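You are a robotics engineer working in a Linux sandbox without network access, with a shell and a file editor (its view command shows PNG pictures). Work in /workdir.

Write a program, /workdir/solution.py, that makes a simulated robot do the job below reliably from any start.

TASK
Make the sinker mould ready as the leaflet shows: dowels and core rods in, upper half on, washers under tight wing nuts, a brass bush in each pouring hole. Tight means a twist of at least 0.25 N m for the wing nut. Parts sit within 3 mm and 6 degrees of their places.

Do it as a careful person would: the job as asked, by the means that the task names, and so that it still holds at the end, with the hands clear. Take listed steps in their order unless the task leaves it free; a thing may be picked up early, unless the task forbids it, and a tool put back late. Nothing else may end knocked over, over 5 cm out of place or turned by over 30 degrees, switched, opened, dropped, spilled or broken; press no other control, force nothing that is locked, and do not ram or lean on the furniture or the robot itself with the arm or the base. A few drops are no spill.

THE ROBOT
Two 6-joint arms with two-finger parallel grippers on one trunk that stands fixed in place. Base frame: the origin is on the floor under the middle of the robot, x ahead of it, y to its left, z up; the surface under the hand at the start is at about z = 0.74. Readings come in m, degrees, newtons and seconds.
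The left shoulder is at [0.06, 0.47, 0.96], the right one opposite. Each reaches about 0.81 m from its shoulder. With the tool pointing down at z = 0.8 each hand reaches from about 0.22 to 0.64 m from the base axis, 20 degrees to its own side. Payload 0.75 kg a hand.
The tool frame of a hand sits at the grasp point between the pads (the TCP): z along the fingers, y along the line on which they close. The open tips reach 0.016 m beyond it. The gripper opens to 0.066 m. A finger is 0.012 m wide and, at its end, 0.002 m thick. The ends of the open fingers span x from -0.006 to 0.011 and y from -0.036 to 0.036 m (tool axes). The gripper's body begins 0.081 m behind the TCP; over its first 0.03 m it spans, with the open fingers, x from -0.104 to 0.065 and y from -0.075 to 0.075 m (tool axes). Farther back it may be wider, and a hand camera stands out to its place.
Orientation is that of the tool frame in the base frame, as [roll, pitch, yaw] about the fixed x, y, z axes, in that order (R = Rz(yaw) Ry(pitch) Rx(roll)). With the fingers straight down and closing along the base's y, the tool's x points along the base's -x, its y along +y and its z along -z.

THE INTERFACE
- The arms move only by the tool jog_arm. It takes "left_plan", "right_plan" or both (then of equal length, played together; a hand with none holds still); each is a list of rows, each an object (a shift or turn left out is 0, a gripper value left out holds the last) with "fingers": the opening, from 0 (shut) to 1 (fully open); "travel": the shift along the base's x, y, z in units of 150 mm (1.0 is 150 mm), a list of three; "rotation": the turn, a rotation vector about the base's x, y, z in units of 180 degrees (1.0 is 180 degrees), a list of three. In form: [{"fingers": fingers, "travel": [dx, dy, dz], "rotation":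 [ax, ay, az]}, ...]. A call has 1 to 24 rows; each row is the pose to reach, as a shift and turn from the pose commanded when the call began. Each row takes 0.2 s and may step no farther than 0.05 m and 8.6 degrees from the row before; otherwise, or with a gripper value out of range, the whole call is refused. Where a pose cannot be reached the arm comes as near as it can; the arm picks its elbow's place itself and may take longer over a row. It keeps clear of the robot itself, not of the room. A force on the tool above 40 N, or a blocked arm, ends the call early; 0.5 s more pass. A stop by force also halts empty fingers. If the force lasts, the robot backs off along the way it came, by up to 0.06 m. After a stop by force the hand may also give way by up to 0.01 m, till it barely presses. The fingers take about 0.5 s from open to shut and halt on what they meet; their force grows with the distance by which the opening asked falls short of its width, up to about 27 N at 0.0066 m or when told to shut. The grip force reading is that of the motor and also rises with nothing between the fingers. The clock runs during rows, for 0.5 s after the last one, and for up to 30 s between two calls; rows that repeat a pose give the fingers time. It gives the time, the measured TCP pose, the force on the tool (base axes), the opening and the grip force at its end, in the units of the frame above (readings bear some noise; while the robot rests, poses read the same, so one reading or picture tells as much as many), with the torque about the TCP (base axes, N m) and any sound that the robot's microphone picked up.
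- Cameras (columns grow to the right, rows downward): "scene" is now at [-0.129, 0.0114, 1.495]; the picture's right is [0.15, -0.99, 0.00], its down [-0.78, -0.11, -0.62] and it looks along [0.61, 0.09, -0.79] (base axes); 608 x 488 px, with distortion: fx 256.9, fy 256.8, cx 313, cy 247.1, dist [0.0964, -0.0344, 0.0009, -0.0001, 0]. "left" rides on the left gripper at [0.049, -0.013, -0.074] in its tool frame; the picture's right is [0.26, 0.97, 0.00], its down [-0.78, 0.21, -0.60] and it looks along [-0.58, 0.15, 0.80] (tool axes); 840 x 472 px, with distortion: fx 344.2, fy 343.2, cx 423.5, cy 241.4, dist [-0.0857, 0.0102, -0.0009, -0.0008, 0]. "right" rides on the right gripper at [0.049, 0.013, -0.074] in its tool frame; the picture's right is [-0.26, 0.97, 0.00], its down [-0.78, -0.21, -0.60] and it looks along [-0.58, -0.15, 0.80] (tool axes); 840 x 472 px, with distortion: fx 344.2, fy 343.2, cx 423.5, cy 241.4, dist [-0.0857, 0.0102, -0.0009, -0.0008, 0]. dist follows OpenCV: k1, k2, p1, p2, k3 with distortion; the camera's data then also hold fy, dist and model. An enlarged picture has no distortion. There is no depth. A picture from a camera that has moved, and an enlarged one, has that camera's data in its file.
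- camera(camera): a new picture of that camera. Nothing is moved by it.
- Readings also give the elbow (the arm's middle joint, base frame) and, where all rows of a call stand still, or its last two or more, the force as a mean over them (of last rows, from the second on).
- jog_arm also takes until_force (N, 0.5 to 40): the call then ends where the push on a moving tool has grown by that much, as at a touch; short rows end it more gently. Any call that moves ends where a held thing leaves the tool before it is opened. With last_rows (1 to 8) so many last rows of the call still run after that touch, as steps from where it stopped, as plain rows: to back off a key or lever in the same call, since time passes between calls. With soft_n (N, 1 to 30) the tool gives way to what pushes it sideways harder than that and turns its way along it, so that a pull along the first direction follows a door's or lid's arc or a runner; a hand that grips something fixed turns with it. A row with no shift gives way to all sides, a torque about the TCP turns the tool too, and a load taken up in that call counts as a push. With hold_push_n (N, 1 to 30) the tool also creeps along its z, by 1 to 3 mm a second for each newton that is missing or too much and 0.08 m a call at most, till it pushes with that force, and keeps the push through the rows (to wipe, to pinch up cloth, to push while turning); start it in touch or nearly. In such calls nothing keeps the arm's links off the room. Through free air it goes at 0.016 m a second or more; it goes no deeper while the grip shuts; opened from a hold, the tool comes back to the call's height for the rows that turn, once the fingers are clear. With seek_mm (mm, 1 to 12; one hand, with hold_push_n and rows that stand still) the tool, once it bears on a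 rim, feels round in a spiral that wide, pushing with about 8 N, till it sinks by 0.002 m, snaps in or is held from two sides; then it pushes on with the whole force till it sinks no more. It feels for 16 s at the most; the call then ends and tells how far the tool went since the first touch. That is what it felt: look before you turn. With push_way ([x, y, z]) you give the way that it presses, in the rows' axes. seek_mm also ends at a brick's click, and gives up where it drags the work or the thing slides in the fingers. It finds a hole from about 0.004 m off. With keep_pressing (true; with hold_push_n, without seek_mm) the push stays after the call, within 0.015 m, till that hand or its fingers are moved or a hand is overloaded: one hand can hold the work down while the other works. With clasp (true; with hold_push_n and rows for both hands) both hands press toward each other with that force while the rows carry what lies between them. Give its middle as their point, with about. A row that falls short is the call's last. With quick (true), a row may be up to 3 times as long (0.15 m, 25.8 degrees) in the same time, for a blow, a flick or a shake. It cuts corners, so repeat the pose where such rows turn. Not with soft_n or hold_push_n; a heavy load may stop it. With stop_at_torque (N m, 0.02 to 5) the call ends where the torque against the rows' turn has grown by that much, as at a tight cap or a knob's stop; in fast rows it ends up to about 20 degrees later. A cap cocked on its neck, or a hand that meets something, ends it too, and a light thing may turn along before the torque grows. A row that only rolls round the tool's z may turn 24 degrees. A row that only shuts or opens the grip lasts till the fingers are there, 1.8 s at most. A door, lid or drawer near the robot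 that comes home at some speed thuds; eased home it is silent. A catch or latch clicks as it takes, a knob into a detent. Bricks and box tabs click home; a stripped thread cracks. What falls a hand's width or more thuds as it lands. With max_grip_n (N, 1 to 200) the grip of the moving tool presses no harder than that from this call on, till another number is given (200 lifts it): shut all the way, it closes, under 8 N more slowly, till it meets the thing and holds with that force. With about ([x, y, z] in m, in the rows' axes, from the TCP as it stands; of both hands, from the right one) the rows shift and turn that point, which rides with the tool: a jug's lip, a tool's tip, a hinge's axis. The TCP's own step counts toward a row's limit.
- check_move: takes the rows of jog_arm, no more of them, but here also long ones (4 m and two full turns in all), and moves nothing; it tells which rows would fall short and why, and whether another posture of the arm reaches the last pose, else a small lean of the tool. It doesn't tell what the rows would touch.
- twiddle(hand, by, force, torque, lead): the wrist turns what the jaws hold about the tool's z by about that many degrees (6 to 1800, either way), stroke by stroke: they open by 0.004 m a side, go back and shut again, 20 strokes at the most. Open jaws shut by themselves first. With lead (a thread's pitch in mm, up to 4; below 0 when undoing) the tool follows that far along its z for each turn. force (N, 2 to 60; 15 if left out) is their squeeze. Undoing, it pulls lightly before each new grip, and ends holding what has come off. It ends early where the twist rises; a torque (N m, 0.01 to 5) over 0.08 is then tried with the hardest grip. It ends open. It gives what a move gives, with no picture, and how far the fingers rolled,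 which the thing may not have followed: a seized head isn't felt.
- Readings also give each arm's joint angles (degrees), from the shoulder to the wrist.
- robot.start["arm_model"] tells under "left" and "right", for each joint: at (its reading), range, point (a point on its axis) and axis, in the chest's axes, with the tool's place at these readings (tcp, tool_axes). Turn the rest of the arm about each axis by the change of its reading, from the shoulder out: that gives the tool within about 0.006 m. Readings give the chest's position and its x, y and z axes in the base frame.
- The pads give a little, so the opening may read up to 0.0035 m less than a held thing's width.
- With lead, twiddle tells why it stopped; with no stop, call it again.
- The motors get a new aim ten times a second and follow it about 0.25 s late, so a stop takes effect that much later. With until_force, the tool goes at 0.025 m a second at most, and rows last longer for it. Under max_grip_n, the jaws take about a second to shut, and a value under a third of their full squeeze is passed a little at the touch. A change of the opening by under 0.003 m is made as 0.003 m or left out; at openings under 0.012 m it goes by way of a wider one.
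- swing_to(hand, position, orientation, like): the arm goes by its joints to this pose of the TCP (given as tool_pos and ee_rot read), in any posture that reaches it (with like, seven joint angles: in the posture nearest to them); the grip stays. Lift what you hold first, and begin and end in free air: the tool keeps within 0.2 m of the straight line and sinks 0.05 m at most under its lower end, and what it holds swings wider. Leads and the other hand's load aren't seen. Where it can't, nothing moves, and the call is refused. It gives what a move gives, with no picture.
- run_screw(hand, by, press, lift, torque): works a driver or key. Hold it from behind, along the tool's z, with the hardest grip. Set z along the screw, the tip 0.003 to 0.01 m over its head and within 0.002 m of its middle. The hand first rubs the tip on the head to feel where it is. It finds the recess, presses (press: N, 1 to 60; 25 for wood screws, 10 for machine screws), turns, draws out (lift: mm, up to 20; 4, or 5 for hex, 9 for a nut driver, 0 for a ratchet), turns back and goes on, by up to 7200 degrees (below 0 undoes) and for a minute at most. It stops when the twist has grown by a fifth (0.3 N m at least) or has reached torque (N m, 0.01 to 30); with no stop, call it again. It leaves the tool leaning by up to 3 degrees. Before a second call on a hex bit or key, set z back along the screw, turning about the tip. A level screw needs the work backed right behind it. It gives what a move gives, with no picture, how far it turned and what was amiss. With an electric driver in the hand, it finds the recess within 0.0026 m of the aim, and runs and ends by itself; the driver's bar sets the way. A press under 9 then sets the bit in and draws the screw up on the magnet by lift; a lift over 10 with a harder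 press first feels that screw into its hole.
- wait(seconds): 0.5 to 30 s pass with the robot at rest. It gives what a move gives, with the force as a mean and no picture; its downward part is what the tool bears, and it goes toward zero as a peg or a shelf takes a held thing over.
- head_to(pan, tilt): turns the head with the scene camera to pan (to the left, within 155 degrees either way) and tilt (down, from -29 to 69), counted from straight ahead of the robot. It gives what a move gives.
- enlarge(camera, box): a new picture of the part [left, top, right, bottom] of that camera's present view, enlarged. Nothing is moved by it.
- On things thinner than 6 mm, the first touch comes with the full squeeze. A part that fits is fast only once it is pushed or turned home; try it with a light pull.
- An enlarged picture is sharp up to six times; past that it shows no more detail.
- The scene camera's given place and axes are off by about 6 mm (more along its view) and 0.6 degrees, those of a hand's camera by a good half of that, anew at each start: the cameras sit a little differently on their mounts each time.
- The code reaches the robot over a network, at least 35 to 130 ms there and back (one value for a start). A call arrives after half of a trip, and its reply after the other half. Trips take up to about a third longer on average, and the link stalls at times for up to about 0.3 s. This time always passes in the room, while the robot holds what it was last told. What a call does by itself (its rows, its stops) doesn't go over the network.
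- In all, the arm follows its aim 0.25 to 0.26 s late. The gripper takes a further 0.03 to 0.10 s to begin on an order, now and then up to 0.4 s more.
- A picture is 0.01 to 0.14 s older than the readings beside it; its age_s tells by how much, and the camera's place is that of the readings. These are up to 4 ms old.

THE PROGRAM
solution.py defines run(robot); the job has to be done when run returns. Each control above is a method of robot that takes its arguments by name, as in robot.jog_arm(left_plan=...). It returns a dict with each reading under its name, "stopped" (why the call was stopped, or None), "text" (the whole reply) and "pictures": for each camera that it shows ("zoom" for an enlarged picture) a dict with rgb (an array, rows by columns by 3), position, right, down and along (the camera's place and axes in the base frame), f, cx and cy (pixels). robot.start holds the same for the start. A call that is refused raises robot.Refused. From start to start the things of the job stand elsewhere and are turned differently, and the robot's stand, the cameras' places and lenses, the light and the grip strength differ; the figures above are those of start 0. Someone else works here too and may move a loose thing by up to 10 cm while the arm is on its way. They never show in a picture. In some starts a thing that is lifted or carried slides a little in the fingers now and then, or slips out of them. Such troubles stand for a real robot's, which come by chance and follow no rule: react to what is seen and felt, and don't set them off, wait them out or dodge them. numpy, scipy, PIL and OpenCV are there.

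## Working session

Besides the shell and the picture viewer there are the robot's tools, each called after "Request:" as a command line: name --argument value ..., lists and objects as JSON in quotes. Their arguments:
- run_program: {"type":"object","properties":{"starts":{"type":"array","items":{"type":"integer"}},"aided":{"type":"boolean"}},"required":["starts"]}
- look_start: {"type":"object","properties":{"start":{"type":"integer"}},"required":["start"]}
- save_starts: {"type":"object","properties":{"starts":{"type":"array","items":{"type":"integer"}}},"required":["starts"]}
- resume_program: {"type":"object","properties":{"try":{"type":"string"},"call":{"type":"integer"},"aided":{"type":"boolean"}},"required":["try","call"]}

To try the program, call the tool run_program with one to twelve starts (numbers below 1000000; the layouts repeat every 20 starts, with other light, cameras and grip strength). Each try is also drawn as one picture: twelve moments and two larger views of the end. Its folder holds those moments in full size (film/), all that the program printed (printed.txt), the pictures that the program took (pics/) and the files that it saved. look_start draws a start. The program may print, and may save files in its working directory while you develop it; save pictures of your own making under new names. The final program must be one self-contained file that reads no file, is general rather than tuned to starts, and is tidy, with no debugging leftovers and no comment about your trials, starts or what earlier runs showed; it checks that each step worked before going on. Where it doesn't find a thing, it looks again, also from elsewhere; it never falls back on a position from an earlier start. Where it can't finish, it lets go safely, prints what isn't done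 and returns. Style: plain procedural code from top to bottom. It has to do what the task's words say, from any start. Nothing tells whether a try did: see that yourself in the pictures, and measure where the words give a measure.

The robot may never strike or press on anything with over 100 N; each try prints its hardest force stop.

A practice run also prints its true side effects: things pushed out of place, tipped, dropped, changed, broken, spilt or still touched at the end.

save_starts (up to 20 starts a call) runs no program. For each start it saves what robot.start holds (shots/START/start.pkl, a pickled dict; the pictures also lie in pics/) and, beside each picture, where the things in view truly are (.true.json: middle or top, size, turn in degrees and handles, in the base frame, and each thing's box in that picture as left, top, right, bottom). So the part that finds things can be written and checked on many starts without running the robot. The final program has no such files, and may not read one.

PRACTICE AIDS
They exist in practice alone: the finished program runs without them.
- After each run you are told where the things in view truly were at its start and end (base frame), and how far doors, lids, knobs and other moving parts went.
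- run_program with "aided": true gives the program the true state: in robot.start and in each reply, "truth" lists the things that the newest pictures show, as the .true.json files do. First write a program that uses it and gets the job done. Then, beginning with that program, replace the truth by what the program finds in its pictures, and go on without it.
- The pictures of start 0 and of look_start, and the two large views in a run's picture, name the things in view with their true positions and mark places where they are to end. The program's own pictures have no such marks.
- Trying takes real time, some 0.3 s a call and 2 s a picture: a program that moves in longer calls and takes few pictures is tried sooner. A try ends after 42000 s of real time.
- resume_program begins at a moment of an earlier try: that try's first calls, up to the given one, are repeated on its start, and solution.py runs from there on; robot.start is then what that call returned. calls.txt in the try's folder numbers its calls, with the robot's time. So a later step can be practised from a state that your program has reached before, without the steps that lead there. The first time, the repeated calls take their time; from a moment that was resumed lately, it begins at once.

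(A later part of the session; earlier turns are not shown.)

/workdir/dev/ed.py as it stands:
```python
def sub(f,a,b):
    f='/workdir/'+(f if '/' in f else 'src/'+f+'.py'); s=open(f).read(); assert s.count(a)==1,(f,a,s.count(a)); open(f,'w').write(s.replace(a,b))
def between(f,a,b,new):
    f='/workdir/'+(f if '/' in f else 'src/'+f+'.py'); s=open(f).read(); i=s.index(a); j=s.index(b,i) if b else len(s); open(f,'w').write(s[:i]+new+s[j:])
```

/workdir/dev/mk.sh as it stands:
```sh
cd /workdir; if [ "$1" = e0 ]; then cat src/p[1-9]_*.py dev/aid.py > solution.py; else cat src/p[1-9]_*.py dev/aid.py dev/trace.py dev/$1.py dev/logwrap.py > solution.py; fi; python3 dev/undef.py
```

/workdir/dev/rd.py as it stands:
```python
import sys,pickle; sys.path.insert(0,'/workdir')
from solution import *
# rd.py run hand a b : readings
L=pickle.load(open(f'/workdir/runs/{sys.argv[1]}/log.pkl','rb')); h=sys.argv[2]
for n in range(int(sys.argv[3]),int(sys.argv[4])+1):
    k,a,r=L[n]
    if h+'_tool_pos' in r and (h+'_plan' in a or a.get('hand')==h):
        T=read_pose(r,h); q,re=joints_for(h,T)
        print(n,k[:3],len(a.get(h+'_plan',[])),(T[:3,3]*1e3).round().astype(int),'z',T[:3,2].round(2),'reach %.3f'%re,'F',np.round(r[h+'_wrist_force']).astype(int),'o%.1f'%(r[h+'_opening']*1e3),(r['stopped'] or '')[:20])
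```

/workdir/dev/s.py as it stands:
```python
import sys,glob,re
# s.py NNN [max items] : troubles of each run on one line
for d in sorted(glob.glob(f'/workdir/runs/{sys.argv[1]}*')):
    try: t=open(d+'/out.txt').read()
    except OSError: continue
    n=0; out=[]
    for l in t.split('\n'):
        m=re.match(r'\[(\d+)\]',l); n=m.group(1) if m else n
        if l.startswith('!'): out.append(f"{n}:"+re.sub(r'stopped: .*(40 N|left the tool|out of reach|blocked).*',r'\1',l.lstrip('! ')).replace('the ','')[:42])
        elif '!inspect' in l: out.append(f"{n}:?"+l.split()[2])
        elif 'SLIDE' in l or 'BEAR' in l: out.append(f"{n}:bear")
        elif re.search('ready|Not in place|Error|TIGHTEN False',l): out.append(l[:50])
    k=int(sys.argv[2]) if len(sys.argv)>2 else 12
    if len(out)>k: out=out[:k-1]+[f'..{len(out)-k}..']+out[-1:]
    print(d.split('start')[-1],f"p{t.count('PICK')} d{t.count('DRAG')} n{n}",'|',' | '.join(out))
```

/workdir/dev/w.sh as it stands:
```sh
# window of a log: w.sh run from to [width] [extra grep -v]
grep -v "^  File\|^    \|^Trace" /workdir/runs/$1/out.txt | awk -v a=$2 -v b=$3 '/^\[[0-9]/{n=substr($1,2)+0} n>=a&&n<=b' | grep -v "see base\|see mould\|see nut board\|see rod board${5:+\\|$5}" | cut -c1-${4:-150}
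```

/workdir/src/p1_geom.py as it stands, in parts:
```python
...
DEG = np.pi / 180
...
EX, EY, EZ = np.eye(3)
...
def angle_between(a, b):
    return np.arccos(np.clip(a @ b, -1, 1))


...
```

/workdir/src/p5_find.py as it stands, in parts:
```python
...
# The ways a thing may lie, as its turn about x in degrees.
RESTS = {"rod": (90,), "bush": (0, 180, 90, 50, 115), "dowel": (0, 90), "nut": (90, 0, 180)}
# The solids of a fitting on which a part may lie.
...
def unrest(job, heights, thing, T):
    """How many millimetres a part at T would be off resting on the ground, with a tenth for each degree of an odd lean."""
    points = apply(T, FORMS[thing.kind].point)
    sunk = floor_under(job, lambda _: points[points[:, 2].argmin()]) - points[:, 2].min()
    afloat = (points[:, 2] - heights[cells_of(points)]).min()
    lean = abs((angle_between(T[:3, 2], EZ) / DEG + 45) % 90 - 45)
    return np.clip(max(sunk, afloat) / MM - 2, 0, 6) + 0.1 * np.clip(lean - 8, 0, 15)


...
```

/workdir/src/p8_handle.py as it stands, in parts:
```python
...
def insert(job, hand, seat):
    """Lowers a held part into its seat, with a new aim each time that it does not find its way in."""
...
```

```bash
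cd /workdir; cp -r src src_bak42; python3 dev/s.py 042 14 | cut -c1-420
```

```text
141 p26 d7 n1263 | 1140:bush is not seen in hand | The mould is ready.
142 p13 d4 n1140 | 610:washer does not sit right | 610:left arm out of reach | 629:?washer#12 | 637:?washer#12 | 641:?washer#12 | 647:?washer#12 | 651:?washer#12 | 657:?washer#12 | 662:?washer#12 | 666:?washer#12 | 672:?washer#12 | 677:?washer#12 | 681:?washer#12 | ..43.. | Not in place: 1 washer, 2 nut, 5 bush
144 p21 d6 n1107 | 119:right arm blocked | 903:nut does not go down | The mould is ready.
145 p21 d3 n992 | 525:nut is not where it was | The mould is ready.
146 p22 d4 n1047 | 95:left arm left tool | 119:right arm left tool | The mould is ready.
148 p19 d1 n909 | The mould is ready.
149 p18 d3 n1163 | 419:rod does not go in | 622:rod does not go in | 1016:nut is not where it was | 1039:nut is not where it was | 1057:nut is not where it was | 1075:nut is not where it was | 1075:FORGET | 1160:nut is not where it was | Not in place: 1 nut, 5 bush
150 p22 d2 n1056 | 184:dowel does not sit right | 569:washer is not seen in hand | 684:nut is not where it was | 702:nut is not where it was | 720:nut is not where it was | 738:nut is not where it was | 738:FORGET | 929:?nut#13 | 932:nut is not on its stud | 949:nut is not on its stud | 967:?nut#13 | 974:?nut#13 | 979:nut is not on its stud | ..4.. | Not in place: 1 nut, 5 bush
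152 p20 d6 n1086 | 80:right arm blocked | 255:dowel does not sit right | [867] TIGHTEN False [0.04, 0.19, 0.43, 0.3, 0.19,  | The mould is ready.
153 p21 d5 n1036 | The mould is ready.
156 p22 d6 n1117 | 943:left arm left tool | The mould is ready.
157 p21 d3 n1003 | The mould is ready.
```

```bash
cd /workdir; bash dev/w.sh 042_start142 570 660 210
```

```text
[570]   see washer held 0.79 w63 [-0.1, -0.1, -0.1, 0.8, 1.3, -0.0] err[-0.6, -3.7, 0.1] tilt 0/0
[570] INSERT [106.0, 18.0, 50.0]
[572]   see washer held 0.79 w63 [-0.0, 0.0, -0.1, -0.3, -0.5, 0.0] err[0.3, -2.9, 0.5] tilt 0/0
[577]   see washer held 0.82 w63 [0.1, -0.0, -0.0, 0.2, 0.2, -0.0] err[0.4, -3.8, 0.9] tilt 0/0
[577]   misfit [[0.8, 1.5, 14.8]] F [ 3.7 -3.6  0.6]
[580]   misfit [[-1.0, -0.1, 14.5]] F [ 3.3 -5.   1.2]
[583]   misfit [[-0.3, -0.5, 14.0]] F [ 3.8 -3.4  0.2]
[586]   misfit [[0.9, 0.3, 15.3]] F [ 3.4 -2.2  0.9]
[589]   misfit [[-0.4, 0.0, 14.3]] F [ 4.  -4.1  0.4]
[590]   misfit [[0.6, -0.8, 12.4]] F [ 4.9 -4.8  7.4]
[591]   misfit [[0.8, -1.2, 12.0]] F [ 2.  -4.3 11.3]
[592]   misfit [[1.3, -2.1, 10.5]] F [-8.5  7.3 13.1]
[592]   misfit [[1.3, -2.1, 10.5]] F [-8.5  7.3 13.1]
[596]   see washer held 0.77 w60 [0.0, 0.1, -2.1, 1.7, 21.3, 0.2] err[-0.1, -3.1, 0.2] tilt 23/23
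[596]   misfit [[-0.1, 0.6, 16.3]] F [ 4.  -3.3  0.6]
[599]   misfit [[-1.0, -0.3, 15.5]] F [ 3.3 -2.5  1.2]
[602]   misfit [[-1.3, 0.8, 14.7]] F [ 3.6 -4.6  0.6]
[605]   misfit [[-0.4, 0.3, 15.1]] F [ 3.5 -3.   0.4]
[606]   misfit [[-9.1, 12.2, 6.6]] F [ 3.1 -2.5  0.6]
[606]   misfit [[-9.1, 12.2, 6.6]] F [ 3.1 -2.5  0.6]
[607]   jaws 31.8 -> 31.4 N 0.0
[610]   see washer  NOT SEEN [0.0, 0.0, 0.0, 0.0, 0.0, 0.0] err[1.4, -9.3, -8.0] tilt 0/66
!! the washer does not sit right
[610] CLEAR
!! the left arm stopped: out of reach
[625] SURVEY doubts [] rss 288
[629] discover left ['washer#12']
[629] !inspect washer#12 False [325.4, 198.7, 790.0] None 
[631]   see washer  NOT SEEN [0.0, 0.0, 0.0, 0.0, 0.0, 0.0] err[1.3, -9.2, -8.0] tilt 0/66
[637] discover right ['washer#12']
[637] !inspect washer#12 False [376.0, -6.6, 759.7] None 
[641] discover right ['washer#12']
[641] !inspect washer#12 False [321.1, -7.3, 798.0] None 
[647] discover left ['washer#12']
[647] !inspect washer#12 False [375.3, 58.5, 775.0] None 
[651] discover left [('washer#12', [388.3, -43.4, 742.9])]
[651] !inspect washer#12 False [320.3, 57.7, 798.0] [68.0, -101.2, -55.1] err[60.3, -33.4, -47.1] tilt 11/0
[657] discover right ['washer#12']
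[657] !inspect washer#12 False [388.3, -43.4, 742.9] None 
```

```bash
cd /workdir; bash dev/w.sh 042_start149 1005 1165 210; echo ======; bash dev/w.sh 042_start150 675 780 210
```

```text
[1008]   jaws 66.0 -> 65.9 N 0.1
[1009]   see nut  NOT SEEN [0.0, 0.0, 0.0, 0.0, 0.0, 0.0] tilt 119
[1014] inspect nut#13 True [586.4, -260.1, 746.9] [-17.8, -7.8, -0.3] tilt 85
[1014] PICK nut#13 [568.6, -267.8, 746.7] up [0.22, 0.97, 0.08] right grip 18 cost 33.4/0.8
[1016]   see nut  NOT SEEN [0.0, 0.0, 0.0, 0.0, 0.0, 0.0] tilt 85
!! the nut is not where it was
[1016] CLEAR
[1030] SURVEY doubts [] rss 337
[1035] inspect nut#13 True [566.3, -268.7, 741.8] [1.6, 1.9, -1.6] tilt 82
[1035] PICK nut#13 [567.8, -266.8, 740.1] up [0.13, 0.98, 0.14] right grip 19 cost 37.8/5.3
[1039]   see nut  NOT SEEN [0.0, 0.0, 0.0, 0.0, 0.0, 0.0] tilt 82
!! the nut is not where it was
[1039] CLEAR
[1053] discover scene [('nut#13', [561.4, -265.0, 749.6])]
[1053] SURVEY doubts [] rss 347
[1055] inspect nut#13 True [561.4, -265.0, 749.6] [2.7, 2.8, -7.4] tilt 163
[1057]   see nut  NOT SEEN [0.0, 0.0, 0.0, 0.0, 0.0, 0.0] tilt 163
!! the nut is not where it was
[1057] CLEAR
[1071] SURVEY doubts [] rss 347
[1073] inspect nut#13 True [563.3, -262.7, 741.6] [1.8, -0.6, -2.8] tilt 169
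[1075]   see nut  NOT SEEN [0.0, 0.0, 0.0, 0.0, 0.0, 0.0] tilt 169
!! the nut is not where it was
[1075] CLEAR
!FORGET
[1089] discover scene [('nut#13', [560.9, -264.7, 749.6]), ('bush#15', [353.9, 273.6, 763.3]), ('bush#16', [501.3, 370.8, 763.3]), ('bush#17', [528.3, 473.1, 763.2]), ('bush#18', [468.6, 435.3, 762.4]), ('bush#
[1089] SURVEY doubts [] rss 366
[1110] CALIBRATED [] [-0.7 -0.  -0.1  2.5  1.4  2.3] [-0.2  0.1  0.1  0.9 -0.7 -1.9]
[1115] inspect nut#13 True [563.0, -263.8, 749.6] [6.6, -3.2, -2.8] tilt 120
[1118] inspect bush#15 True [354.0, 273.7, 763.2] [-0.8, -0.6, 1.3] err[-5.8, 2.1, 1.5] tilt 1/0
[1120] inspect bush#19 True [425.2, 419.6, 763.5] [-4.1, -3.1, 5.2] err[-4.8, 2.4, 0.7] tilt 0/0
[1122] inspect bush#18 True [468.2, 435.8, 762.3] [-1.5, -1.1, 1.6] err[-5.4, 2.7, 0.9] tilt 1/0
[1124] inspect bush#17 True [527.7, 473.9, 763.2] [-0.7, -0.5, 0.7] err[-5.0, 2.4, 0.9] tilt 1/0
[1126] inspect bush#16 True [501.0, 371.4, 763.3] [-2.7, -1.5, 2.9] err[-5.6, 1.9, 1.2] tilt 1/0
[1129]   see nut  0.75 w185 [-0.1, 0.3, 0.3, 0.8, -1.7, 0.3] tilt 119
[1130]   jaws 0.0 -> 0.0 N 24.1
[1139]   jaws 66.0 -> 65.8 N 0.0
[1140]   see nut  NOT SEEN [0.0, 0.0, 0.0, 0.0, 0.0, 0.0] tilt 119
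[1142] inspect nut#13 True [588.1, -274.5, 746.9] [-18.1, 7.1, 0.4] tilt 94
[1144]   see nut  0.62 w181 [-0.1, 0.1, -0.8, 5.5, -2.6, -1.8] tilt 95
[1145]   jaws 0.0 -> 0.0 N 25.5
[1155]   jaws 66.0 -> 65.9 N 0.1
[1156]   see nut  NOT SEEN [0.0, 0.0, 0.0, 0.0, 0.0, 0.0] tilt 92
[1158] inspect nut#13 True [577.8, -249.1, 747.8] [-7.0, -18.0, -0.8] tilt 79
[1158] PICK nut#13 [570.9, -267.0, 747.0] up [-0.02, 0.98, 0.18] right grip 20 cost 34.4/1.4
[1160]   see nut  NOT SEEN [0.0, 0.0, 0.0, 0.0, 0.0, 0.0] tilt 79
!! the nut is not where it was
[1160] CLEAR
[1163] CLEAR
Not in place: 1 nut, 5 bush
======
[679]   jaws 16.4 -> 16.2 N 0.0
[682]   see nut  0.70 w170 [-0.4, -0.2, -0.3, -0.2, -0.3, -1.7] tilt 0
[682] PICK nut#13 [365.1, -42.1, 797.7] up [-0.01, -0.0, 1.0] right grip 0 cost 0.6/0.1
[684]   see nut  NOT SEEN [0.0, 0.0, 0.0, 0.0, 0.0, 0.0] tilt 0
!! the nut is not where it was
[684] CLEAR
[698] SURVEY doubts [] rss 323
[700] inspect nut#13 True [365.2, -42.1, 797.7] [-0.2, -0.6, 0.2] tilt 1
[700] PICK nut#13 [365.0, -42.6, 797.9] up [0.02, -0.0, 1.0] right grip 0 cost 0.6/0.1
[702]   see nut  NOT SEEN [0.0, 0.0, 0.0, 0.0, 0.0, 0.0] tilt 1
!! the nut is not where it was
[702] CLEAR
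[716] SURVEY doubts [] rss 323
[718] inspect nut#13 True [365.0, -42.7, 797.9] [-0.2, -0.0, 0.1] tilt 1
[718] PICK nut#13 [364.8, -42.7, 798.0] up [0.02, 0.0, 1.0] right grip 0 cost 1.1/0.1
[720]   see nut  NOT SEEN [0.0, 0.0, 0.0, 0.0, 0.0, 0.0] tilt 1
!! the nut is not where it was
[720] CLEAR
[734] SURVEY doubts [] rss 323
[736] inspect nut#13 True [364.8, -42.7, 798.0] [0.1, -0.0, 0.0] tilt 1
[736] PICK nut#13 [364.9, -42.7, 798.1] up [0.01, 0.01, 1.0] right grip 0 cost 1.4/0.1
[738]   see nut  NOT SEEN [0.0, 0.0, 0.0, 0.0, 0.0, 0.0] tilt 1
!! the nut is not where it was
[738] CLEAR
!FORGET
[752] discover scene ['nut#13', ('nut#14', [353.5, -327.1, 747.6]), ('bush#15', [481.1, 421.9, 751.1]), ('bush#16', [569.5, 420.9, 751.0]), ('bush#17', [562.3, 214.6, 763.6]), ('bush#18', [562.9, 260.9, 763.5])
[752] SURVEY doubts [] rss 341
[773] CALIBRATED [] [ 1.  -0.1 -0.  -5.1 -0.   0.7] [-0.2 -0.1  0.2 -1.2 -1.5 -2.9]
[775] discover right ['nut#13']
[775] inspect nut#14 True [353.4, -327.7, 747.6] [-0.7, 0.4, 0.9] tilt 91
[778] discover left ['nut#13']
[778] inspect bush#19 True [562.5, 168.0, 763.1] [-3.2, -0.9, 3.1] err[4.3, -6.0, 1.2] tilt 3/0
[780] discover left ['nut#13']
[780] inspect bush#17 True [562.4, 213.9, 763.7] [-2.8, -1.0, 2.9] err[4.6, -6.1, 1.6] tilt 1/0
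```

```bash
cd /workdir; python3 dev/rd.py 042_start142 left 585 612 | cut -c1-200; cat dev/m.py; ls runs/042_start142/ | tr '\n' ' ' | cut -c1-200; python3 dev/m.py 042_start142 2 0.7 596 605 610 629
```

```text
585 swi 0 [329 207 822] z [ 0.01 -0.01 -1.  ] reach 0.378 F [ 4 -4  0] o20.0 
586 swi 0 [330 207 820] z [ 0.02 -0.02 -1.  ] reach 0.376 F [ 3 -2  1] o20.0 
587 swi 0 [330 206 825] z [ 0.01 -0.   -1.  ] reach 0.382 F [-5  4 -2] o20.0 
588 swi 0 [328 206 822] z [ 0.01 -0.01 -1.  ] reach 0.378 F [ 3 -4  0] o20.0 
589 swi 0 [328 207 819] z [ 0.03 -0.02 -1.  ] reach 0.374 F [ 4 -4  0] o20.0 
590 swi 0 [329 206 817] z [ 0.04 -0.03 -1.  ] reach 0.371 F [ 5 -5  7] o19.6 
591 swi 0 [329 206 816] z [ 0.06 -0.05 -1.  ] reach 0.366 F [ 2 -4 11] o19.6 
592 swi 0 [330 205 815] z [ 0.03 -0.02 -1.  ] reach 0.375 F [-8  7 13] o20.0 
593 swi 0 [328 207 822] z [-0.01  0.02 -1.  ] reach 0.385 F [-2  1 -5] o19.6 
594 swi 0 [330 206 823] z [-0.01  0.01 -1.  ] reach 0.386 F [-4  3 -1] o19.6 
595 swi 0 [329 206 819] z [ 0.  0. -1.] reach 0.382 F [ 4 -3  1] o19.6 
597 swi 0 [326 209 818] z [ 0.27 -0.26 -0.93] reach 0.300 F [ 8 -6 -6] o19.6 
598 swi 0 [326 210 817] z [ 0.3  -0.28 -0.91] reach 0.293 F [ 1 -3  2] o19.6 
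599 swi 0 [324 211 814] z [ 0.32 -0.31 -0.89] reach 0.282 F [ 3 -2  1] o19.6 
600 swi 0 [327 210 818] z [ 0.28 -0.27 -0.92] reach 0.297 F [-3  3 -2] o19.6 
601 swi 0 [326 211 816] z [ 0.31 -0.29 -0.91] reach 0.289 F [ 5 -3  2] o19.6 
602 swi 0 [324 212 813] z [ 0.33 -0.32 -0.89] reach 0.278 F [ 4 -5  1] o19.6 
603 swi 0 [328 211 818] z [ 0.3  -0.27 -0.91] reach 0.295 F [-3  5 -2] o19.6 
604 swi 0 [326 211 816] z [ 0.32 -0.3  -0.9 ] reach 0.286 F [ 3 -3  0] o19.6 
605 swi 0 [325 211 813] z [ 0.35 -0.34 -0.88] reach 0.275 F [ 4 -3  0] o19.6 
606 swi 0 [325 214 812] z [ 0.38 -0.37 -0.85] reach 0.264 F [ 3 -2  1] o19.6 
607 jog 1 [323 214 812] z [ 0.38 -0.37 -0.85] reach 0.263 F [1 0 1] o31.4 
608 jog 20 [294 223 804] z [ 0.23 -0.31 -0.92] reach 0.265 F [ 0 -2 -6] o31.4 
609 jog 9 [314 222 845] z [ 0.32 -0.33 -0.89] reach 0.269 F [ 2  4 -9] o31.4 
611 jog 12 [313 221 916] z [ 0.32 -0.34 -0.88] reach 0.294 F [ 0 -2 -8] o31.4 
612 jog 4 [317 217 948] z [ 0.33 -0.37 -0.87] reach 0.306 F [ 1 -1 -6] o31.4 
import sys,cv2,numpy as np
# m.py run cols scale n1 n2 ... (n or n:x0,y0,x1,y1)
run,cols,sc=sys.argv[1],int(sys.argv[2]),float(sys.argv[3]); ims=[]
for a in sys.argv[4:]:
    n,*b=a.split(':'); r=run
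    if '/' in n: r,n=n.split('/')
    im=cv2.imread(f'/workdir/runs/{r}/v{n}.jpg')
    if b: x0,y0,x1,y1=map(int,b[0].split(',')); im=im[y0:y1,x0:x1]
    im=cv2.resize(im,None,fx=sc,fy=sc,interpolation=cv2.INTER_AREA if sc<1 else cv2.INTER_CUBIC); cv2.putText(im,n,(4,16),0,.5,(0,255,255)); ims.append(im)
h=max(i.shape[0] for i in ims); w=max(i.shape[1] for i in ims); W=np.zeros((h*((len(ims)+cols-1)//cols),w*cols,3),np.uint8)
for k,i in enumerate(ims): W[(k//cols)*h:(k//cols)*h+i.shape[0],(k%cols)*w:(k%cols)*w+i.shape[1]]=i
cv2.imwrite('/workdir/m.png',W)
c1.pkl c107.pkl c1137.pkl c1140.pkl c127.pkl c139.pkl c154.pkl c183.pkl c226.pkl c262.pkl c291.pkl c327.pkl c356.pkl c381.pkl c417.pkl c448.pkl c499.pkl c531.pkl c555.pkl c610.pkl c614.pkl c735.pkl c7[ WARN:0@0.023] global loadsave.cpp:275 findDecoder imread_('/workdir/runs/042_start142/v605.jpg'): can't open/read file: check file path/integrity
Traceback (most recent call last):
  File "/workdir/dev/m.py", line 9, in <module>
    im=cv2.resize(im,None,fx=sc,fy=sc,interpolation=cv2.INTER_AREA if sc<1 else cv2.INTER_CUBIC); cv2.putText(im,n,(4,16),0,.5,(0,255,255)); ims.append(im)
cv2.error: OpenCV(4.12.0) /io/opencv/modules/imgproc/src/resize.cpp:4208: error: (-215:Assertion failed) !ssize.empty() in function 'resize'
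```

View /workdir/m.png

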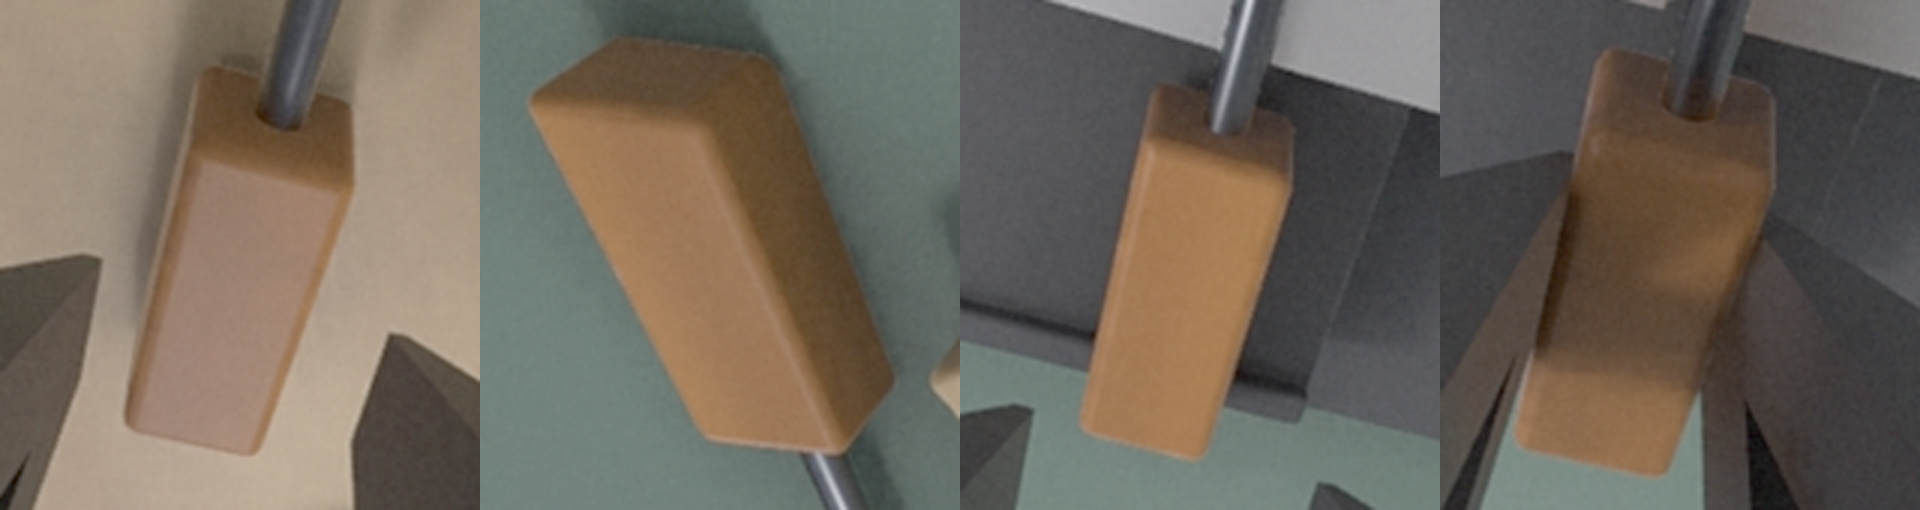

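```bash
cd /workdir; ls runs/042_start142/ | grep -E '^v6[0-4][0-9]' | tr '\n' ' '; python3 dev/m.py 042_start142 2 0.7 596 610 629 631
```

```text
v610.jpg v625.jpg v627.jpg v629.jpg v631.jpg v633.jpg v637.jpg v639.jpg v641.jpg v643.jpg v647.jpg v649.jpg 
```

View /workdir/m.png

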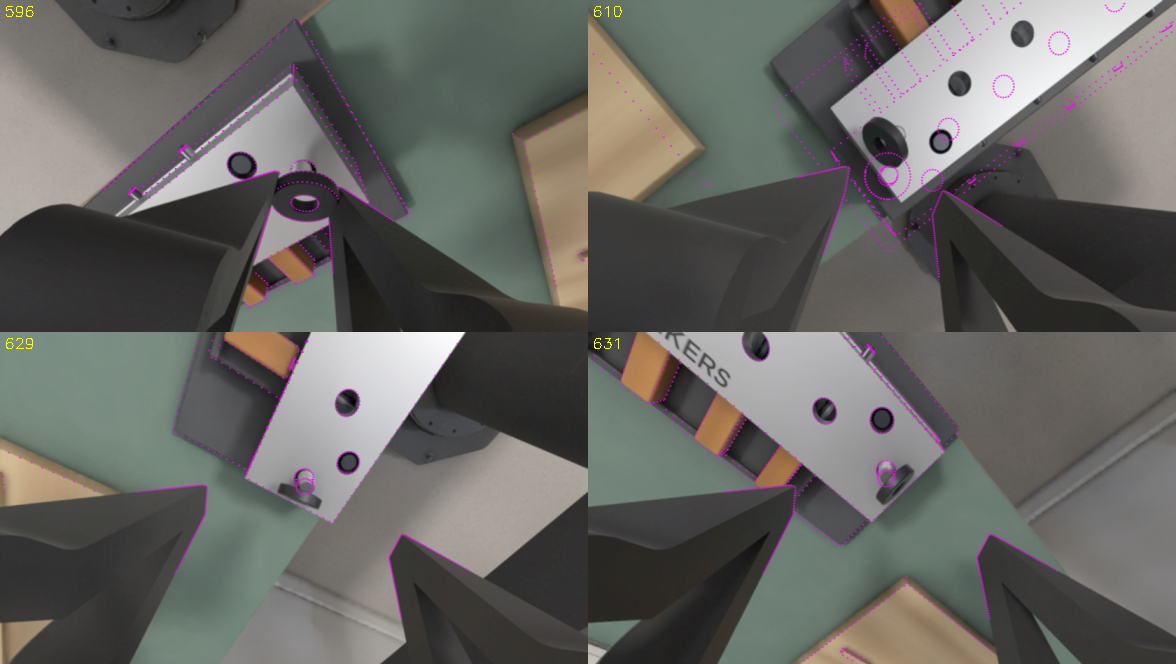

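```bash
cd /workdir; python3 dev/m.py 042_start150 2 0.8 682 684 700 702 042_start149/1014 042_start149/1016
```

```text
(no output)
```

View /workdir/m.png

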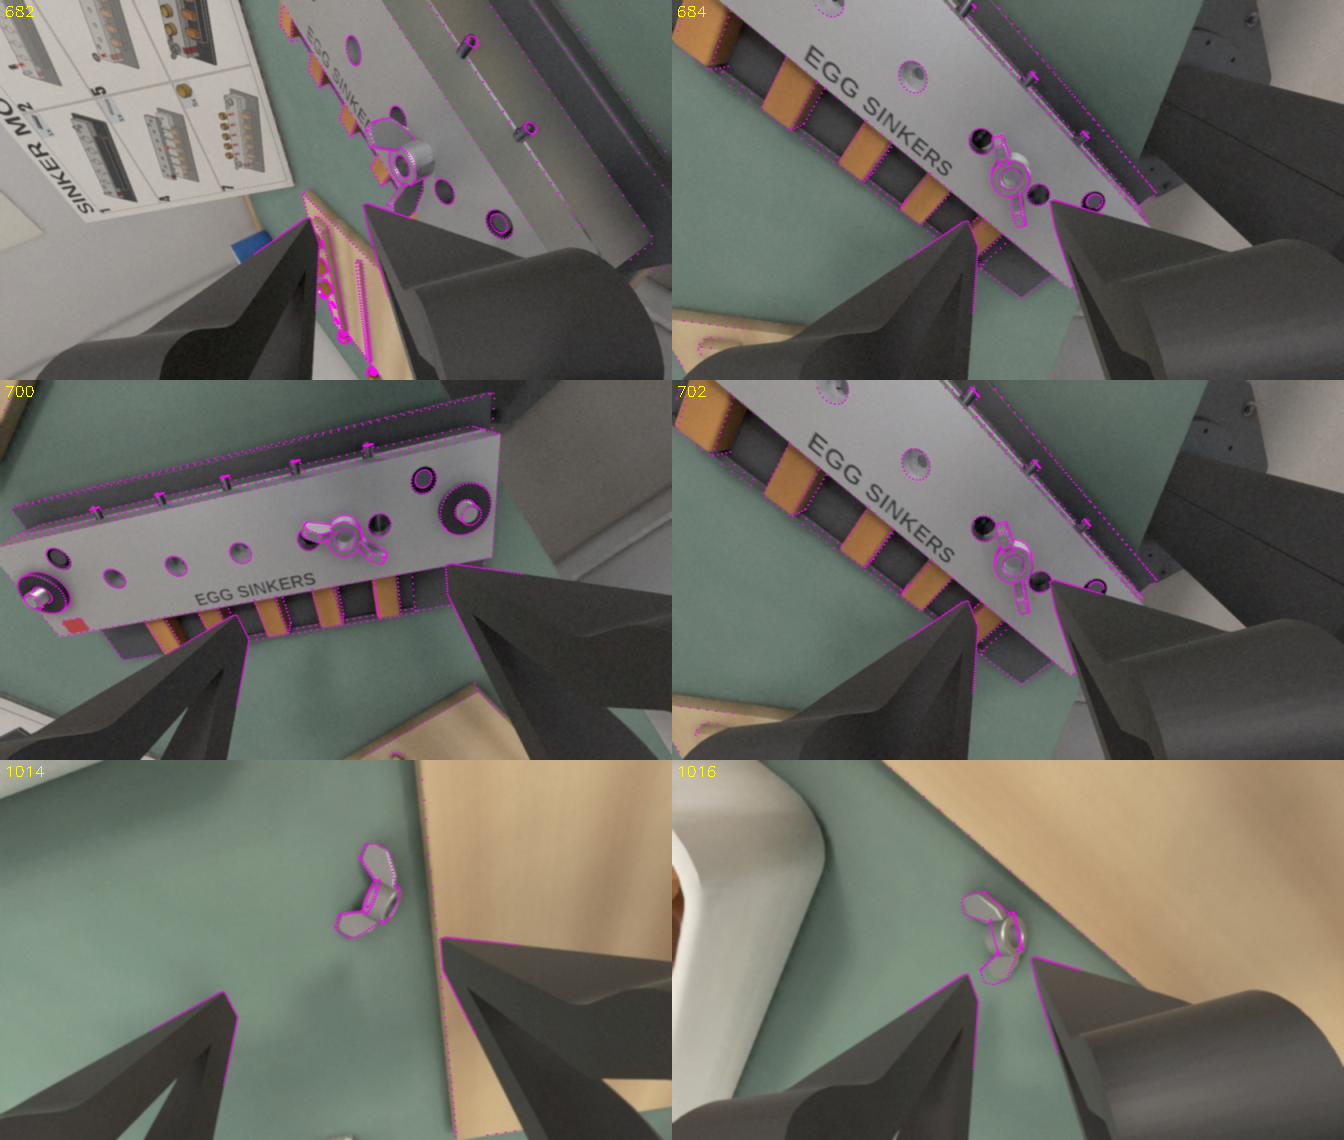

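```bash
cd /workdir; bash dev/w.sh 042_start149 0 1010 200 | grep -nE "nut|DRAG|base at|!!" | grep -v "on stud" | cut -c1-190 | head -70
```

```text
8:[49] inspect nut#14 True [315.4, -235.9, 748.0] [-0.7, 0.5, 1.8] tilt 138
11:[53] inspect nut#13 True [566.4, -266.0, 747.6] [-0.5, 0.3, 0.8] tilt 88
22:[74] DRAG left -1 13 tool z [-0.5   0.   -0.87] to [414.68 159.87 187.07]
25:[94]   base at [418.7, 170.5] -176.7
26:[94] DRAG left 1 4 tool z [-0.  0. -1.] to [ 404.06  145.58 -168.77]
29:[107]   base at [406.3, 147.7] -169.9
30:[107] DRAG left 1 16 tool z [-0.  0. -1.] to [ 374.67   32.54 -139.48]
33:[131]   base at [384.9, 39.8] -140.4
199:!! the rod does not go in
296:!! the rod does not go in
422:[829] PICK nut#14 [310.8, -235.9, 750.2] up [-0.0, 0.67, -0.74] right grip 23 cost 48.2/16.8
423:[832]   see nut  0.76 w153 [-1.8, 0.0, -1.3, 9.6, 14.8, -3.8] tilt 120
424:[834]   see nut  0.77 w132 [-0.1, -0.1, -0.0, 0.5, 1.0, 0.0] tilt 119
427:[843]   see nut held 0.80 w84 [-0.1, 0.1, 0.0, 2.5, -3.5, 2.1] tilt 121
429:[846]   see nut held 0.77 w86 [0.0, -0.0, 0.0, 0.7, 0.9, 0.2] tilt 30
431:[856]   see nut  0.70 w163 [1.4, 0.6, 0.2, -1.1, 0.4, 2.7] tilt 1
432:[856] PICK nut#14 [359.6, -5.4, 798.2] up [-0.01, -0.01, 1.0] right grip 0 cost 0.9/0.6
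433:[858]   see nut  0.68 w192 [-0.1, 0.1, 0.2, 1.7, -1.7, 0.3] tilt 1
434:[860]   see nut  0.69 w188 [0.2, -0.0, 0.1, 1.1, -0.9, 0.1] tilt 2
437:[870]   see nut held 0.74 w164 [0.2, 0.0, 0.1, 0.1, 2.6, 0.3] tilt 1
439:[873]   see nut held 0.74 w163 [0.1, 0.0, 0.0, 0.2, 0.2, 0.2] tilt 0
440:[878]   see nut held 0.74 w163 [0.0, 0.0, -0.0, -0.3, 0.3, 0.0] tilt 1
481:[963] SEATED nut#14 [0.2, -0.3, 2.2] 0.2
482:[965]   see nut  0.74 w153 [-0.4, 0.1, 0.2, -0.6, 2.4, -0.6] tilt 89
485:[977]   see nut  0.65 w171 [-9.2, -8.7, 3.9, -5.6, 6.0, -0.7] tilt 90
486:[979] inspect nut#13 True [566.4, -261.3, 751.8] [-0.9, -1.5, -3.2] tilt 91
487:[981]   see nut  0.76 w161 [0.1, 0.1, 0.3, -1.2, 0.0, 0.6] tilt 90
490:[993]   see nut  NOT SEEN [0.0, 0.0, 0.0, 0.0, 0.0, 0.0] tilt 90
491:[996] inspect nut#13 True [565.4, -243.1, 747.8] [1.8, -23.7, 0.9] tilt 119
492:[999]   see nut  0.76 w185 [0.7, -1.0, -1.8, 0.1, -0.4, 0.4] tilt 119
495:[1009]   see nut  NOT SEEN [0.0, 0.0, 0.0, 0.0, 0.0, 0.0] tilt 119
```

```bash
cd /workdir; python3 dev/m.py 042_start149 3 0.75 965 977 981 993 999 1009; python3 dev/rd.py 042_start149 right 964 994 | cut -c1-120
```

```text
964 jog 13 [ 564 -265  814] z [-0.   -0.02 -1.  ] reach 0.549 F [3 1 4] o66.0 
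966 jog 1 [ 564 -265  812] z [-0.01 -0.02 -1.  ] reach 0.550 F [3 2 3] o0.0 
967 jog 4 [ 563 -267  789] z [-0.01 -0.02 -1.  ] reach 0.546 F [4 3 4] o0.0 
968 swi 0 [ 563 -268  781] z [ 0.01 -0.01 -1.  ] reach 0.542 F [11  4  0] o0.0 
969 swi 0 [ 563 -268  778] z [ 0.01 -0.01 -1.  ] reach 0.541 F [10  4  0] o0.0 
970 swi 0 [ 562 -268  774] z [ 0.02 -0.01 -1.  ] reach 0.539 F [9 5 0] o0.0 
971 swi 0 [ 563 -268  772] z [ 0.03 -0.   -1.  ] reach 0.538 F [9 4 0] o0.0 
972 swi 0 [ 565 -268  773] z [-0.   -0.02 -1.  ] reach 0.546 F [-14  -7   2] o0.0 
973 swi 0 [ 566 -268  772] z [ 0.01 -0.02 -1.  ] reach 0.545 F [14  6  4] o0.0 
974 jog 9 [ 578 -254  767] z [-0.01 -0.02 -1.  ] reach 0.564 F [-16  -6   2] o0.0 
975 jog 7 [ 578 -254  812] z [-0.01 -0.02 -1.  ] reach 0.567 F [ 2  0 -5] o0.0 
976 jog 1 [ 578 -253  813] z [-0.01 -0.02 -1.  ] reach 0.568 F [ 1  0 -5] o65.7 
978 jog 3 [ 573 -262  824] z [-0.01 -0.02 -1.  ] reach 0.560 F [19  8 -2] o65.7 
980 jog 2 [ 568 -262  812] z [-0.01 -0.02 -1.  ] reach 0.555 F [14  5 -3] o65.7 
982 jog 1 [ 568 -262  812] z [-0.01 -0.02 -1.  ] reach 0.555 F [ 4  1 -3] o0.0 
983 jog 5 [ 567 -264  789] z [-0.01 -0.02 -1.  ] reach 0.551 F [1 0 3] o0.0 
984 swi 0 [ 568 -264  784] z [ 0.   -0.01 -1.  ] reach 0.549 F [9 5 0] o0.0 
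985 swi 0 [ 566 -264  778] z [ 0.01 -0.01 -1.  ] reach 0.546 F [9 5 0] o0.0 
986 swi 0 [ 566 -264  775] z [ 0.02 -0.01 -1.  ] reach 0.544 F [10  4  0] o0.0 
987 swi 0 [ 567 -265  773] z [ 0.02 -0.01 -1.  ] reach 0.543 F [9 4 1] o0.0 
988 swi 0 [ 568 -264  772] z [-0.01 -0.01 -1.  ] reach 0.550 F [-16  -6   2] o0.0 
989 swi 0 [ 568 -264  771] z [-0.   -0.01 -1.  ] reach 0.550 F [12  6  4] o0.0 
990 jog 9 [ 567 -245  767] z [-0.01 -0.02 -1.  ] reach 0.557 F [-16  -7   2] o0.0 
991 jog 7 [ 567 -246  811] z [-0.01 -0.03 -1.  ] reach 0.561 F [ 0 -1 -6] o0.0 
992 jog 1 [ 568 -245  815] z [-0.   -0.02 -1.  ] reach 0.561 F [12  6 -4] o66.0 
994 jog 20 [ 570 -234  859] z [ 0.13 -0.14 -0.98] reach 0.560 F [3 2 3] o66.0 
```

View /workdir/m.png

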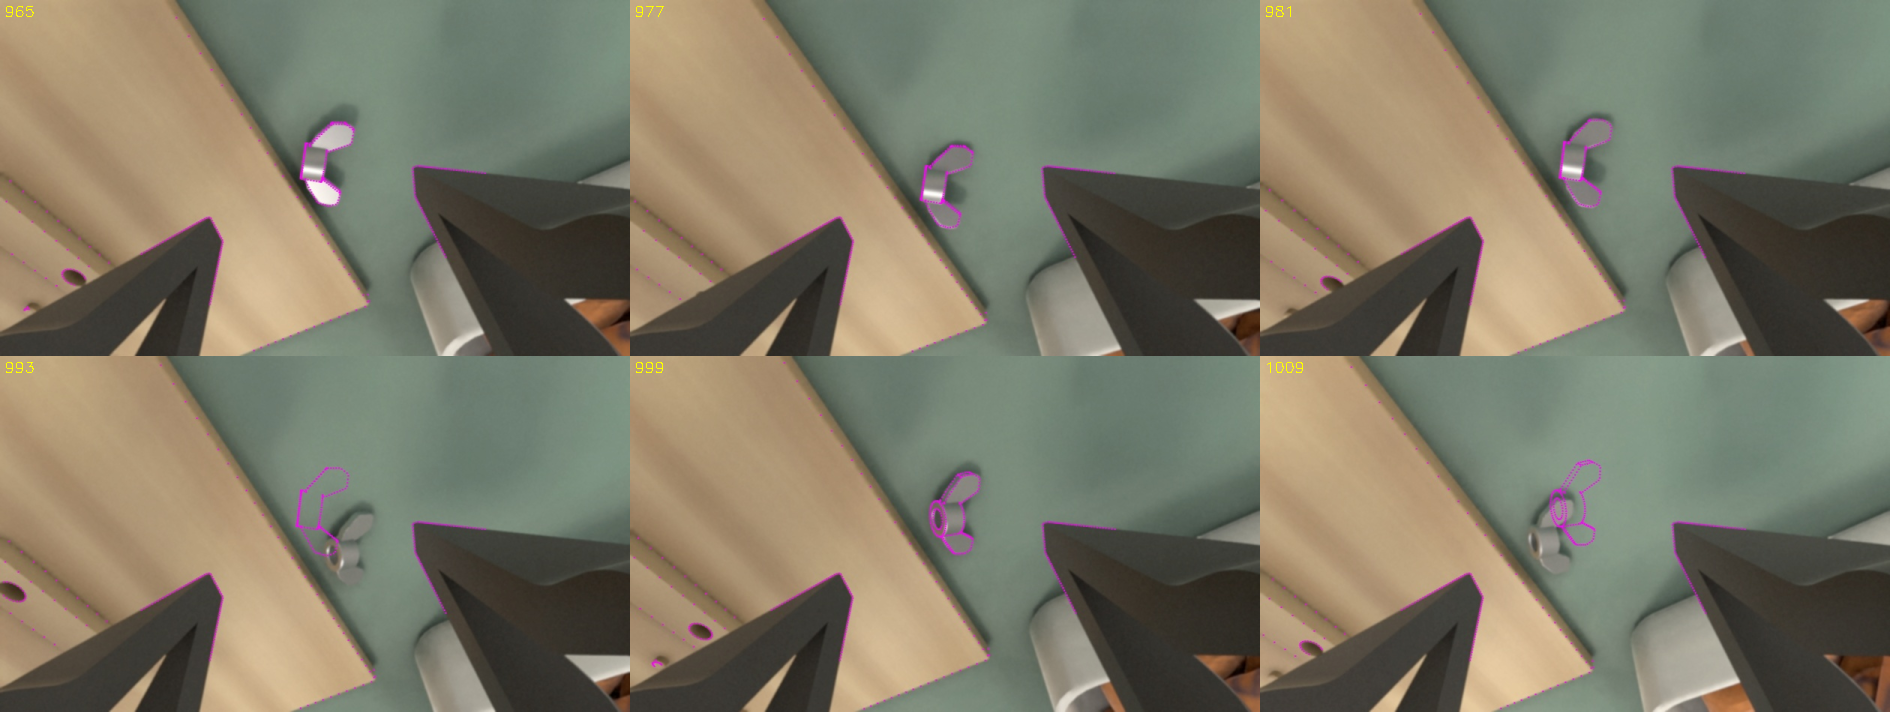

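```bash
cd /workdir; cat dev/at.py; for r in runs/04[012]_*; do echo -n "${r#runs/} "; grep -E "inspect nut" $r/out.txt | head -2 | awk '{printf "%s ", $NF}'; grep -E "PICK nut" $r/out.txt | sed -E 's/.*up \[[^,]*, [^,]*, ([^]]*)\].*grip ([0-9]+).*/\1:g\2/' | head -8 | tr '\n' ' '; echo; done
```

```text
import sys,glob,json,re,os,pickle,time; sys.path.insert(0,'/workdir')
import solution as S
from solution import *
def pic(f):
    p=json.load(open(f)); p['rgb']=cv2.imread(f[:-4]+'png')[...,::-1].copy(); return p
LOGS={}
def log(run):
    if run not in LOGS: LOGS[run]=pickle.load(open(f'/workdir/runs/{run}/log.pkl','rb'))
    return LOGS[run]
def picfile(run,n):
    L=log(run); want=L[n][2]['pictures']['zoom']['position']; k=sum(1 for e in L[:n+1] if 'zoom' in e[2].get('pictures',{}))
    return sorted(glob.glob(f'/workdir/runs/{run}/pics/*_zoom.json'),key=lambda f:int(f.split('/')[-1].split('_')[0]))[k-1]
def view_at(job,run,n,besides=None):
    L=log(run); h=L[n][1]['camera']; note_readings(job,next(e[2] for e in L[n::-1] if 'left_tool_pos' in e[2]))
    v=make_view(pic(picfile(run,n)),h)
    if h!='scene': study(job,v,besides)
    return v
def state(run,ck): return load(None,f'/workdir/runs/{run}/c{ck}.pkl')
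040_start122 1.0:g0 
041_start120 86 94 0.05:g23 1.0:g0 -0.07:g23 1.0:g0 1.0:g0 
041_start121 90 90 -0.01:g21 1.0:g0 
041_start126 91 1 1.0:g0 0.0:g16 1.0:g0 
041_start127 88 81 0.04:g20 1.0:g0 0.18:g22 1.0:g0 
041_start128 93 89 
041_start129 87 87 0.06:g23 1.0:g0 1.0:g0 -0.36:g21 1.0:g0 
041_start130 91 90 0.02:g18 1.0:g0 -0.28:g21 1.0:g0 1.0:g0 1.0:g0 
041_start131 167 91 -0.04:g21 1.0:g0 -0.0:g18 1.0:g0 
041_start132 89 84 
041_start133 91 88 
041_start134 89 91 0.02:g18 1.0:g0 -0.01:g20 0.99:g0 
041_start135 91 88 -0.04:g21 1.0:g0 0.03:g21 1.0:g0 
042_start141 91 90 -0.02:g20 1.0:g0 -0.0:g20 1.0:g11 1.0:g0 
042_start142 93 92 
042_start144 84 88 0.03:g20 1.0:g0 -0.39:g21 1.0:g0 
042_start145 89 89 0.02:g20 -0.0:g20 1.0:g0 -0.23:g18 1.0:g0 
042_start146 90 2 1.0:g0 -0.01:g20 1.0:g0 
042_start148 92 90 0.01:g21 1.0:g0 -0.04:g16 1.0:g0 
042_start149 138 88 -0.74:g23 1.0:g0 0.08:g18 0.14:g19 0.18:g20 
042_start150 92 89 0.02:g18 1.0:g0 1.0:g0 1.0:g0 1.0:g0 -0.02:g23 1.0:g0 
042_start152 90 86 0.08:g19 1.0:g0 -0.01:g19 1.0:g0 
042_start153 91 90 -0.01:g21 1.0:g0 -0.02:g23 1.0:g0 
042_start156 94 90 -0.0:g20 1.0:g0 -0.07:g21 1.0:g0 
042_start157 91 80 -0.01:g23 1.0:g0 0.17:g16 1.0:g0 
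```

```bash
cd /workdir; cat > /tmp/e.py <<'E'
import sys; sys.path.insert(0,'dev')
from ed import *
sub('p5_find','"nut": (90, 0, 180)}','"nut": (90, 120, 0)}')
sub('p5_find','lean = abs((angle_between(T[:3, 2], EZ) / DEG + 45) % 90 - 45)','lean = np.abs(angle_between(T[:3, 2], EZ) / DEG - np.array([0, 90, 120 if thing.kind == "nut" else 180])).min()')
E
python3 /tmp/e.py; bash dev/mk.sh e0; cat dev/aid.py; cat dev/bench.sh; ls runs/042_start150/c*.pkl | tr '\n' ' ' | sed 's/runs.042_start150.//g'; echo;  ls runs/042_start149/c*.pkl | tr '\n' ' ' | sed 's/runs.042_start149.//g'
```

```text
# ---- practice helpers
np.set_printoptions(precision=2,suppress=True,linewidth=200)
import pickle,time,os
U6=np.repeat([1e3,1/DEG],3)
NAMES={'sinker mould base':'base','core rod':'rod','brass sprue bush':'bush','upper mould half':'upper','steel dowel':'dowel','thick washer':'washer','wing nut':'nut'}
def ori(p,yaw=0,tilt=0): return pose(p)@spin(2,yaw*DEG)@spin(1,tilt*DEG)@DOWN
class _P(pickle.Pickler):
    def persistent_id(s,o): return 'R' if o is Record else None
class _U(pickle.Unpickler):
    def persistent_load(s,i): return Record
def _n(job): return getattr(job.robot,'_n',0)
def save(job,name):
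    r,v=job.robot,getattr(job,'scene',None); job.robot=None
    if v is not None:
        if not hasattr(v,'file'): v.file=f'scene{getattr(r,"_n",0)}.jpg'; cv2.imwrite(v.file,v.smooth.astype(np.uint8),[1,97]); v.dir=os.getcwd()
        job.scene=Record(**{k:x for k,x in vars(v).items() if k not in('smooth','level','edges','colours')})
    _P(open(name+'.pkl','wb')).dump(job); job.robot,job.scene=r,v
def load(robot,f):
    job=_U(open(f,'rb')).load(); job.robot=robot; v=getattr(job,'scene',None)
    if v is not None:
        import glob
        g=[x for x in [os.path.dirname(f)+'/'+v.file]+sorted(glob.glob('/workdir/runs/*_'+os.path.dirname(f).split('_')[-1]+'/'+v.file))[::-1] if os.path.exists(x)]
        v.smooth=cv2.imread(g[0]).astype(np.float32); v.level=cv2.GaussianBlur(v.smooth,(0,0),5); v.edges=v.colours=None; v.screens=[]
    return job
def overlay(job,view,name):
    aim_view(job,view); im=cv2.LUT(view.smooth.astype(np.uint8),(255*(np.arange(256)/255)**.7).astype(np.uint8))
    for th in known(job)+(fingers_of(job,view.camera) if view.camera!='scene' else []):
        for u,v in outline(view,FORMS[th.kind],place_of(job,th),blockers_for(job,view,th))[2]: cv2.circle(im,(int(u*16),int(v*16)),8,(255,0,255),-1,cv2.LINE_AA,4)
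    cv2.imwrite(name+'.jpg',im[...,::-1])
cd /workdir; (python3 dev/bench.py $1 0 > /tmp/a.txt 2>&1 & python3 dev/bench.py $1 1 > /tmp/b.txt 2>&1; wait); cat /tmp/a.txt /tmp/b.txt | sort > /tmp/$1.txt
c1.pkl c102.pkl c1052.pkl c1053.pkl c1056.pkl c114.pkl c149.pkl c184.pkl c187.pkl c200.pkl c237.pkl c272.pkl c304.pkl c328.pkl c357.pkl c384.pkl c417.pkl c442.pkl c479.pkl c534.pkl c569.pkl c585.pkl c596.pkl c626.pkl c656.pkl c682.pkl c684.pkl c687.pkl c700.pkl c702.pkl c705.pkl c718.pkl c720.pkl c723.pkl c736.pkl c738.pkl c74.pkl c741.pkl c786.pkl c813.pkl c847.pkl c89.pkl c931.pkl c932.pkl c935.pkl c948.pkl c949.pkl c952.pkl c978.pkl c979.pkl c982.pkl c995.pkl c996.pkl c999.pkl 
c1.pkl c1014.pkl c1016.pkl c1019.pkl c1035.pkl c1039.pkl c1042.pkl c1055.pkl c1057.pkl c1060.pkl c107.pkl c1073.pkl c1075.pkl c1078.pkl c1126.pkl c1142.pkl c1158.pkl c1160.pkl c1163.pkl c131.pkl c144.pkl c176.pkl c211.pkl c251.pkl c276.pkl c305.pkl c419.pkl c435.pkl c446.pkl c491.pkl c622.pkl c639.pkl c650.pkl c683.pkl c729.pkl c74.pkl c772.pkl c796.pkl c829.pkl c856.pkl c886.pkl c94.pkl c963.pkl c979.pkl c996.pkl 
```

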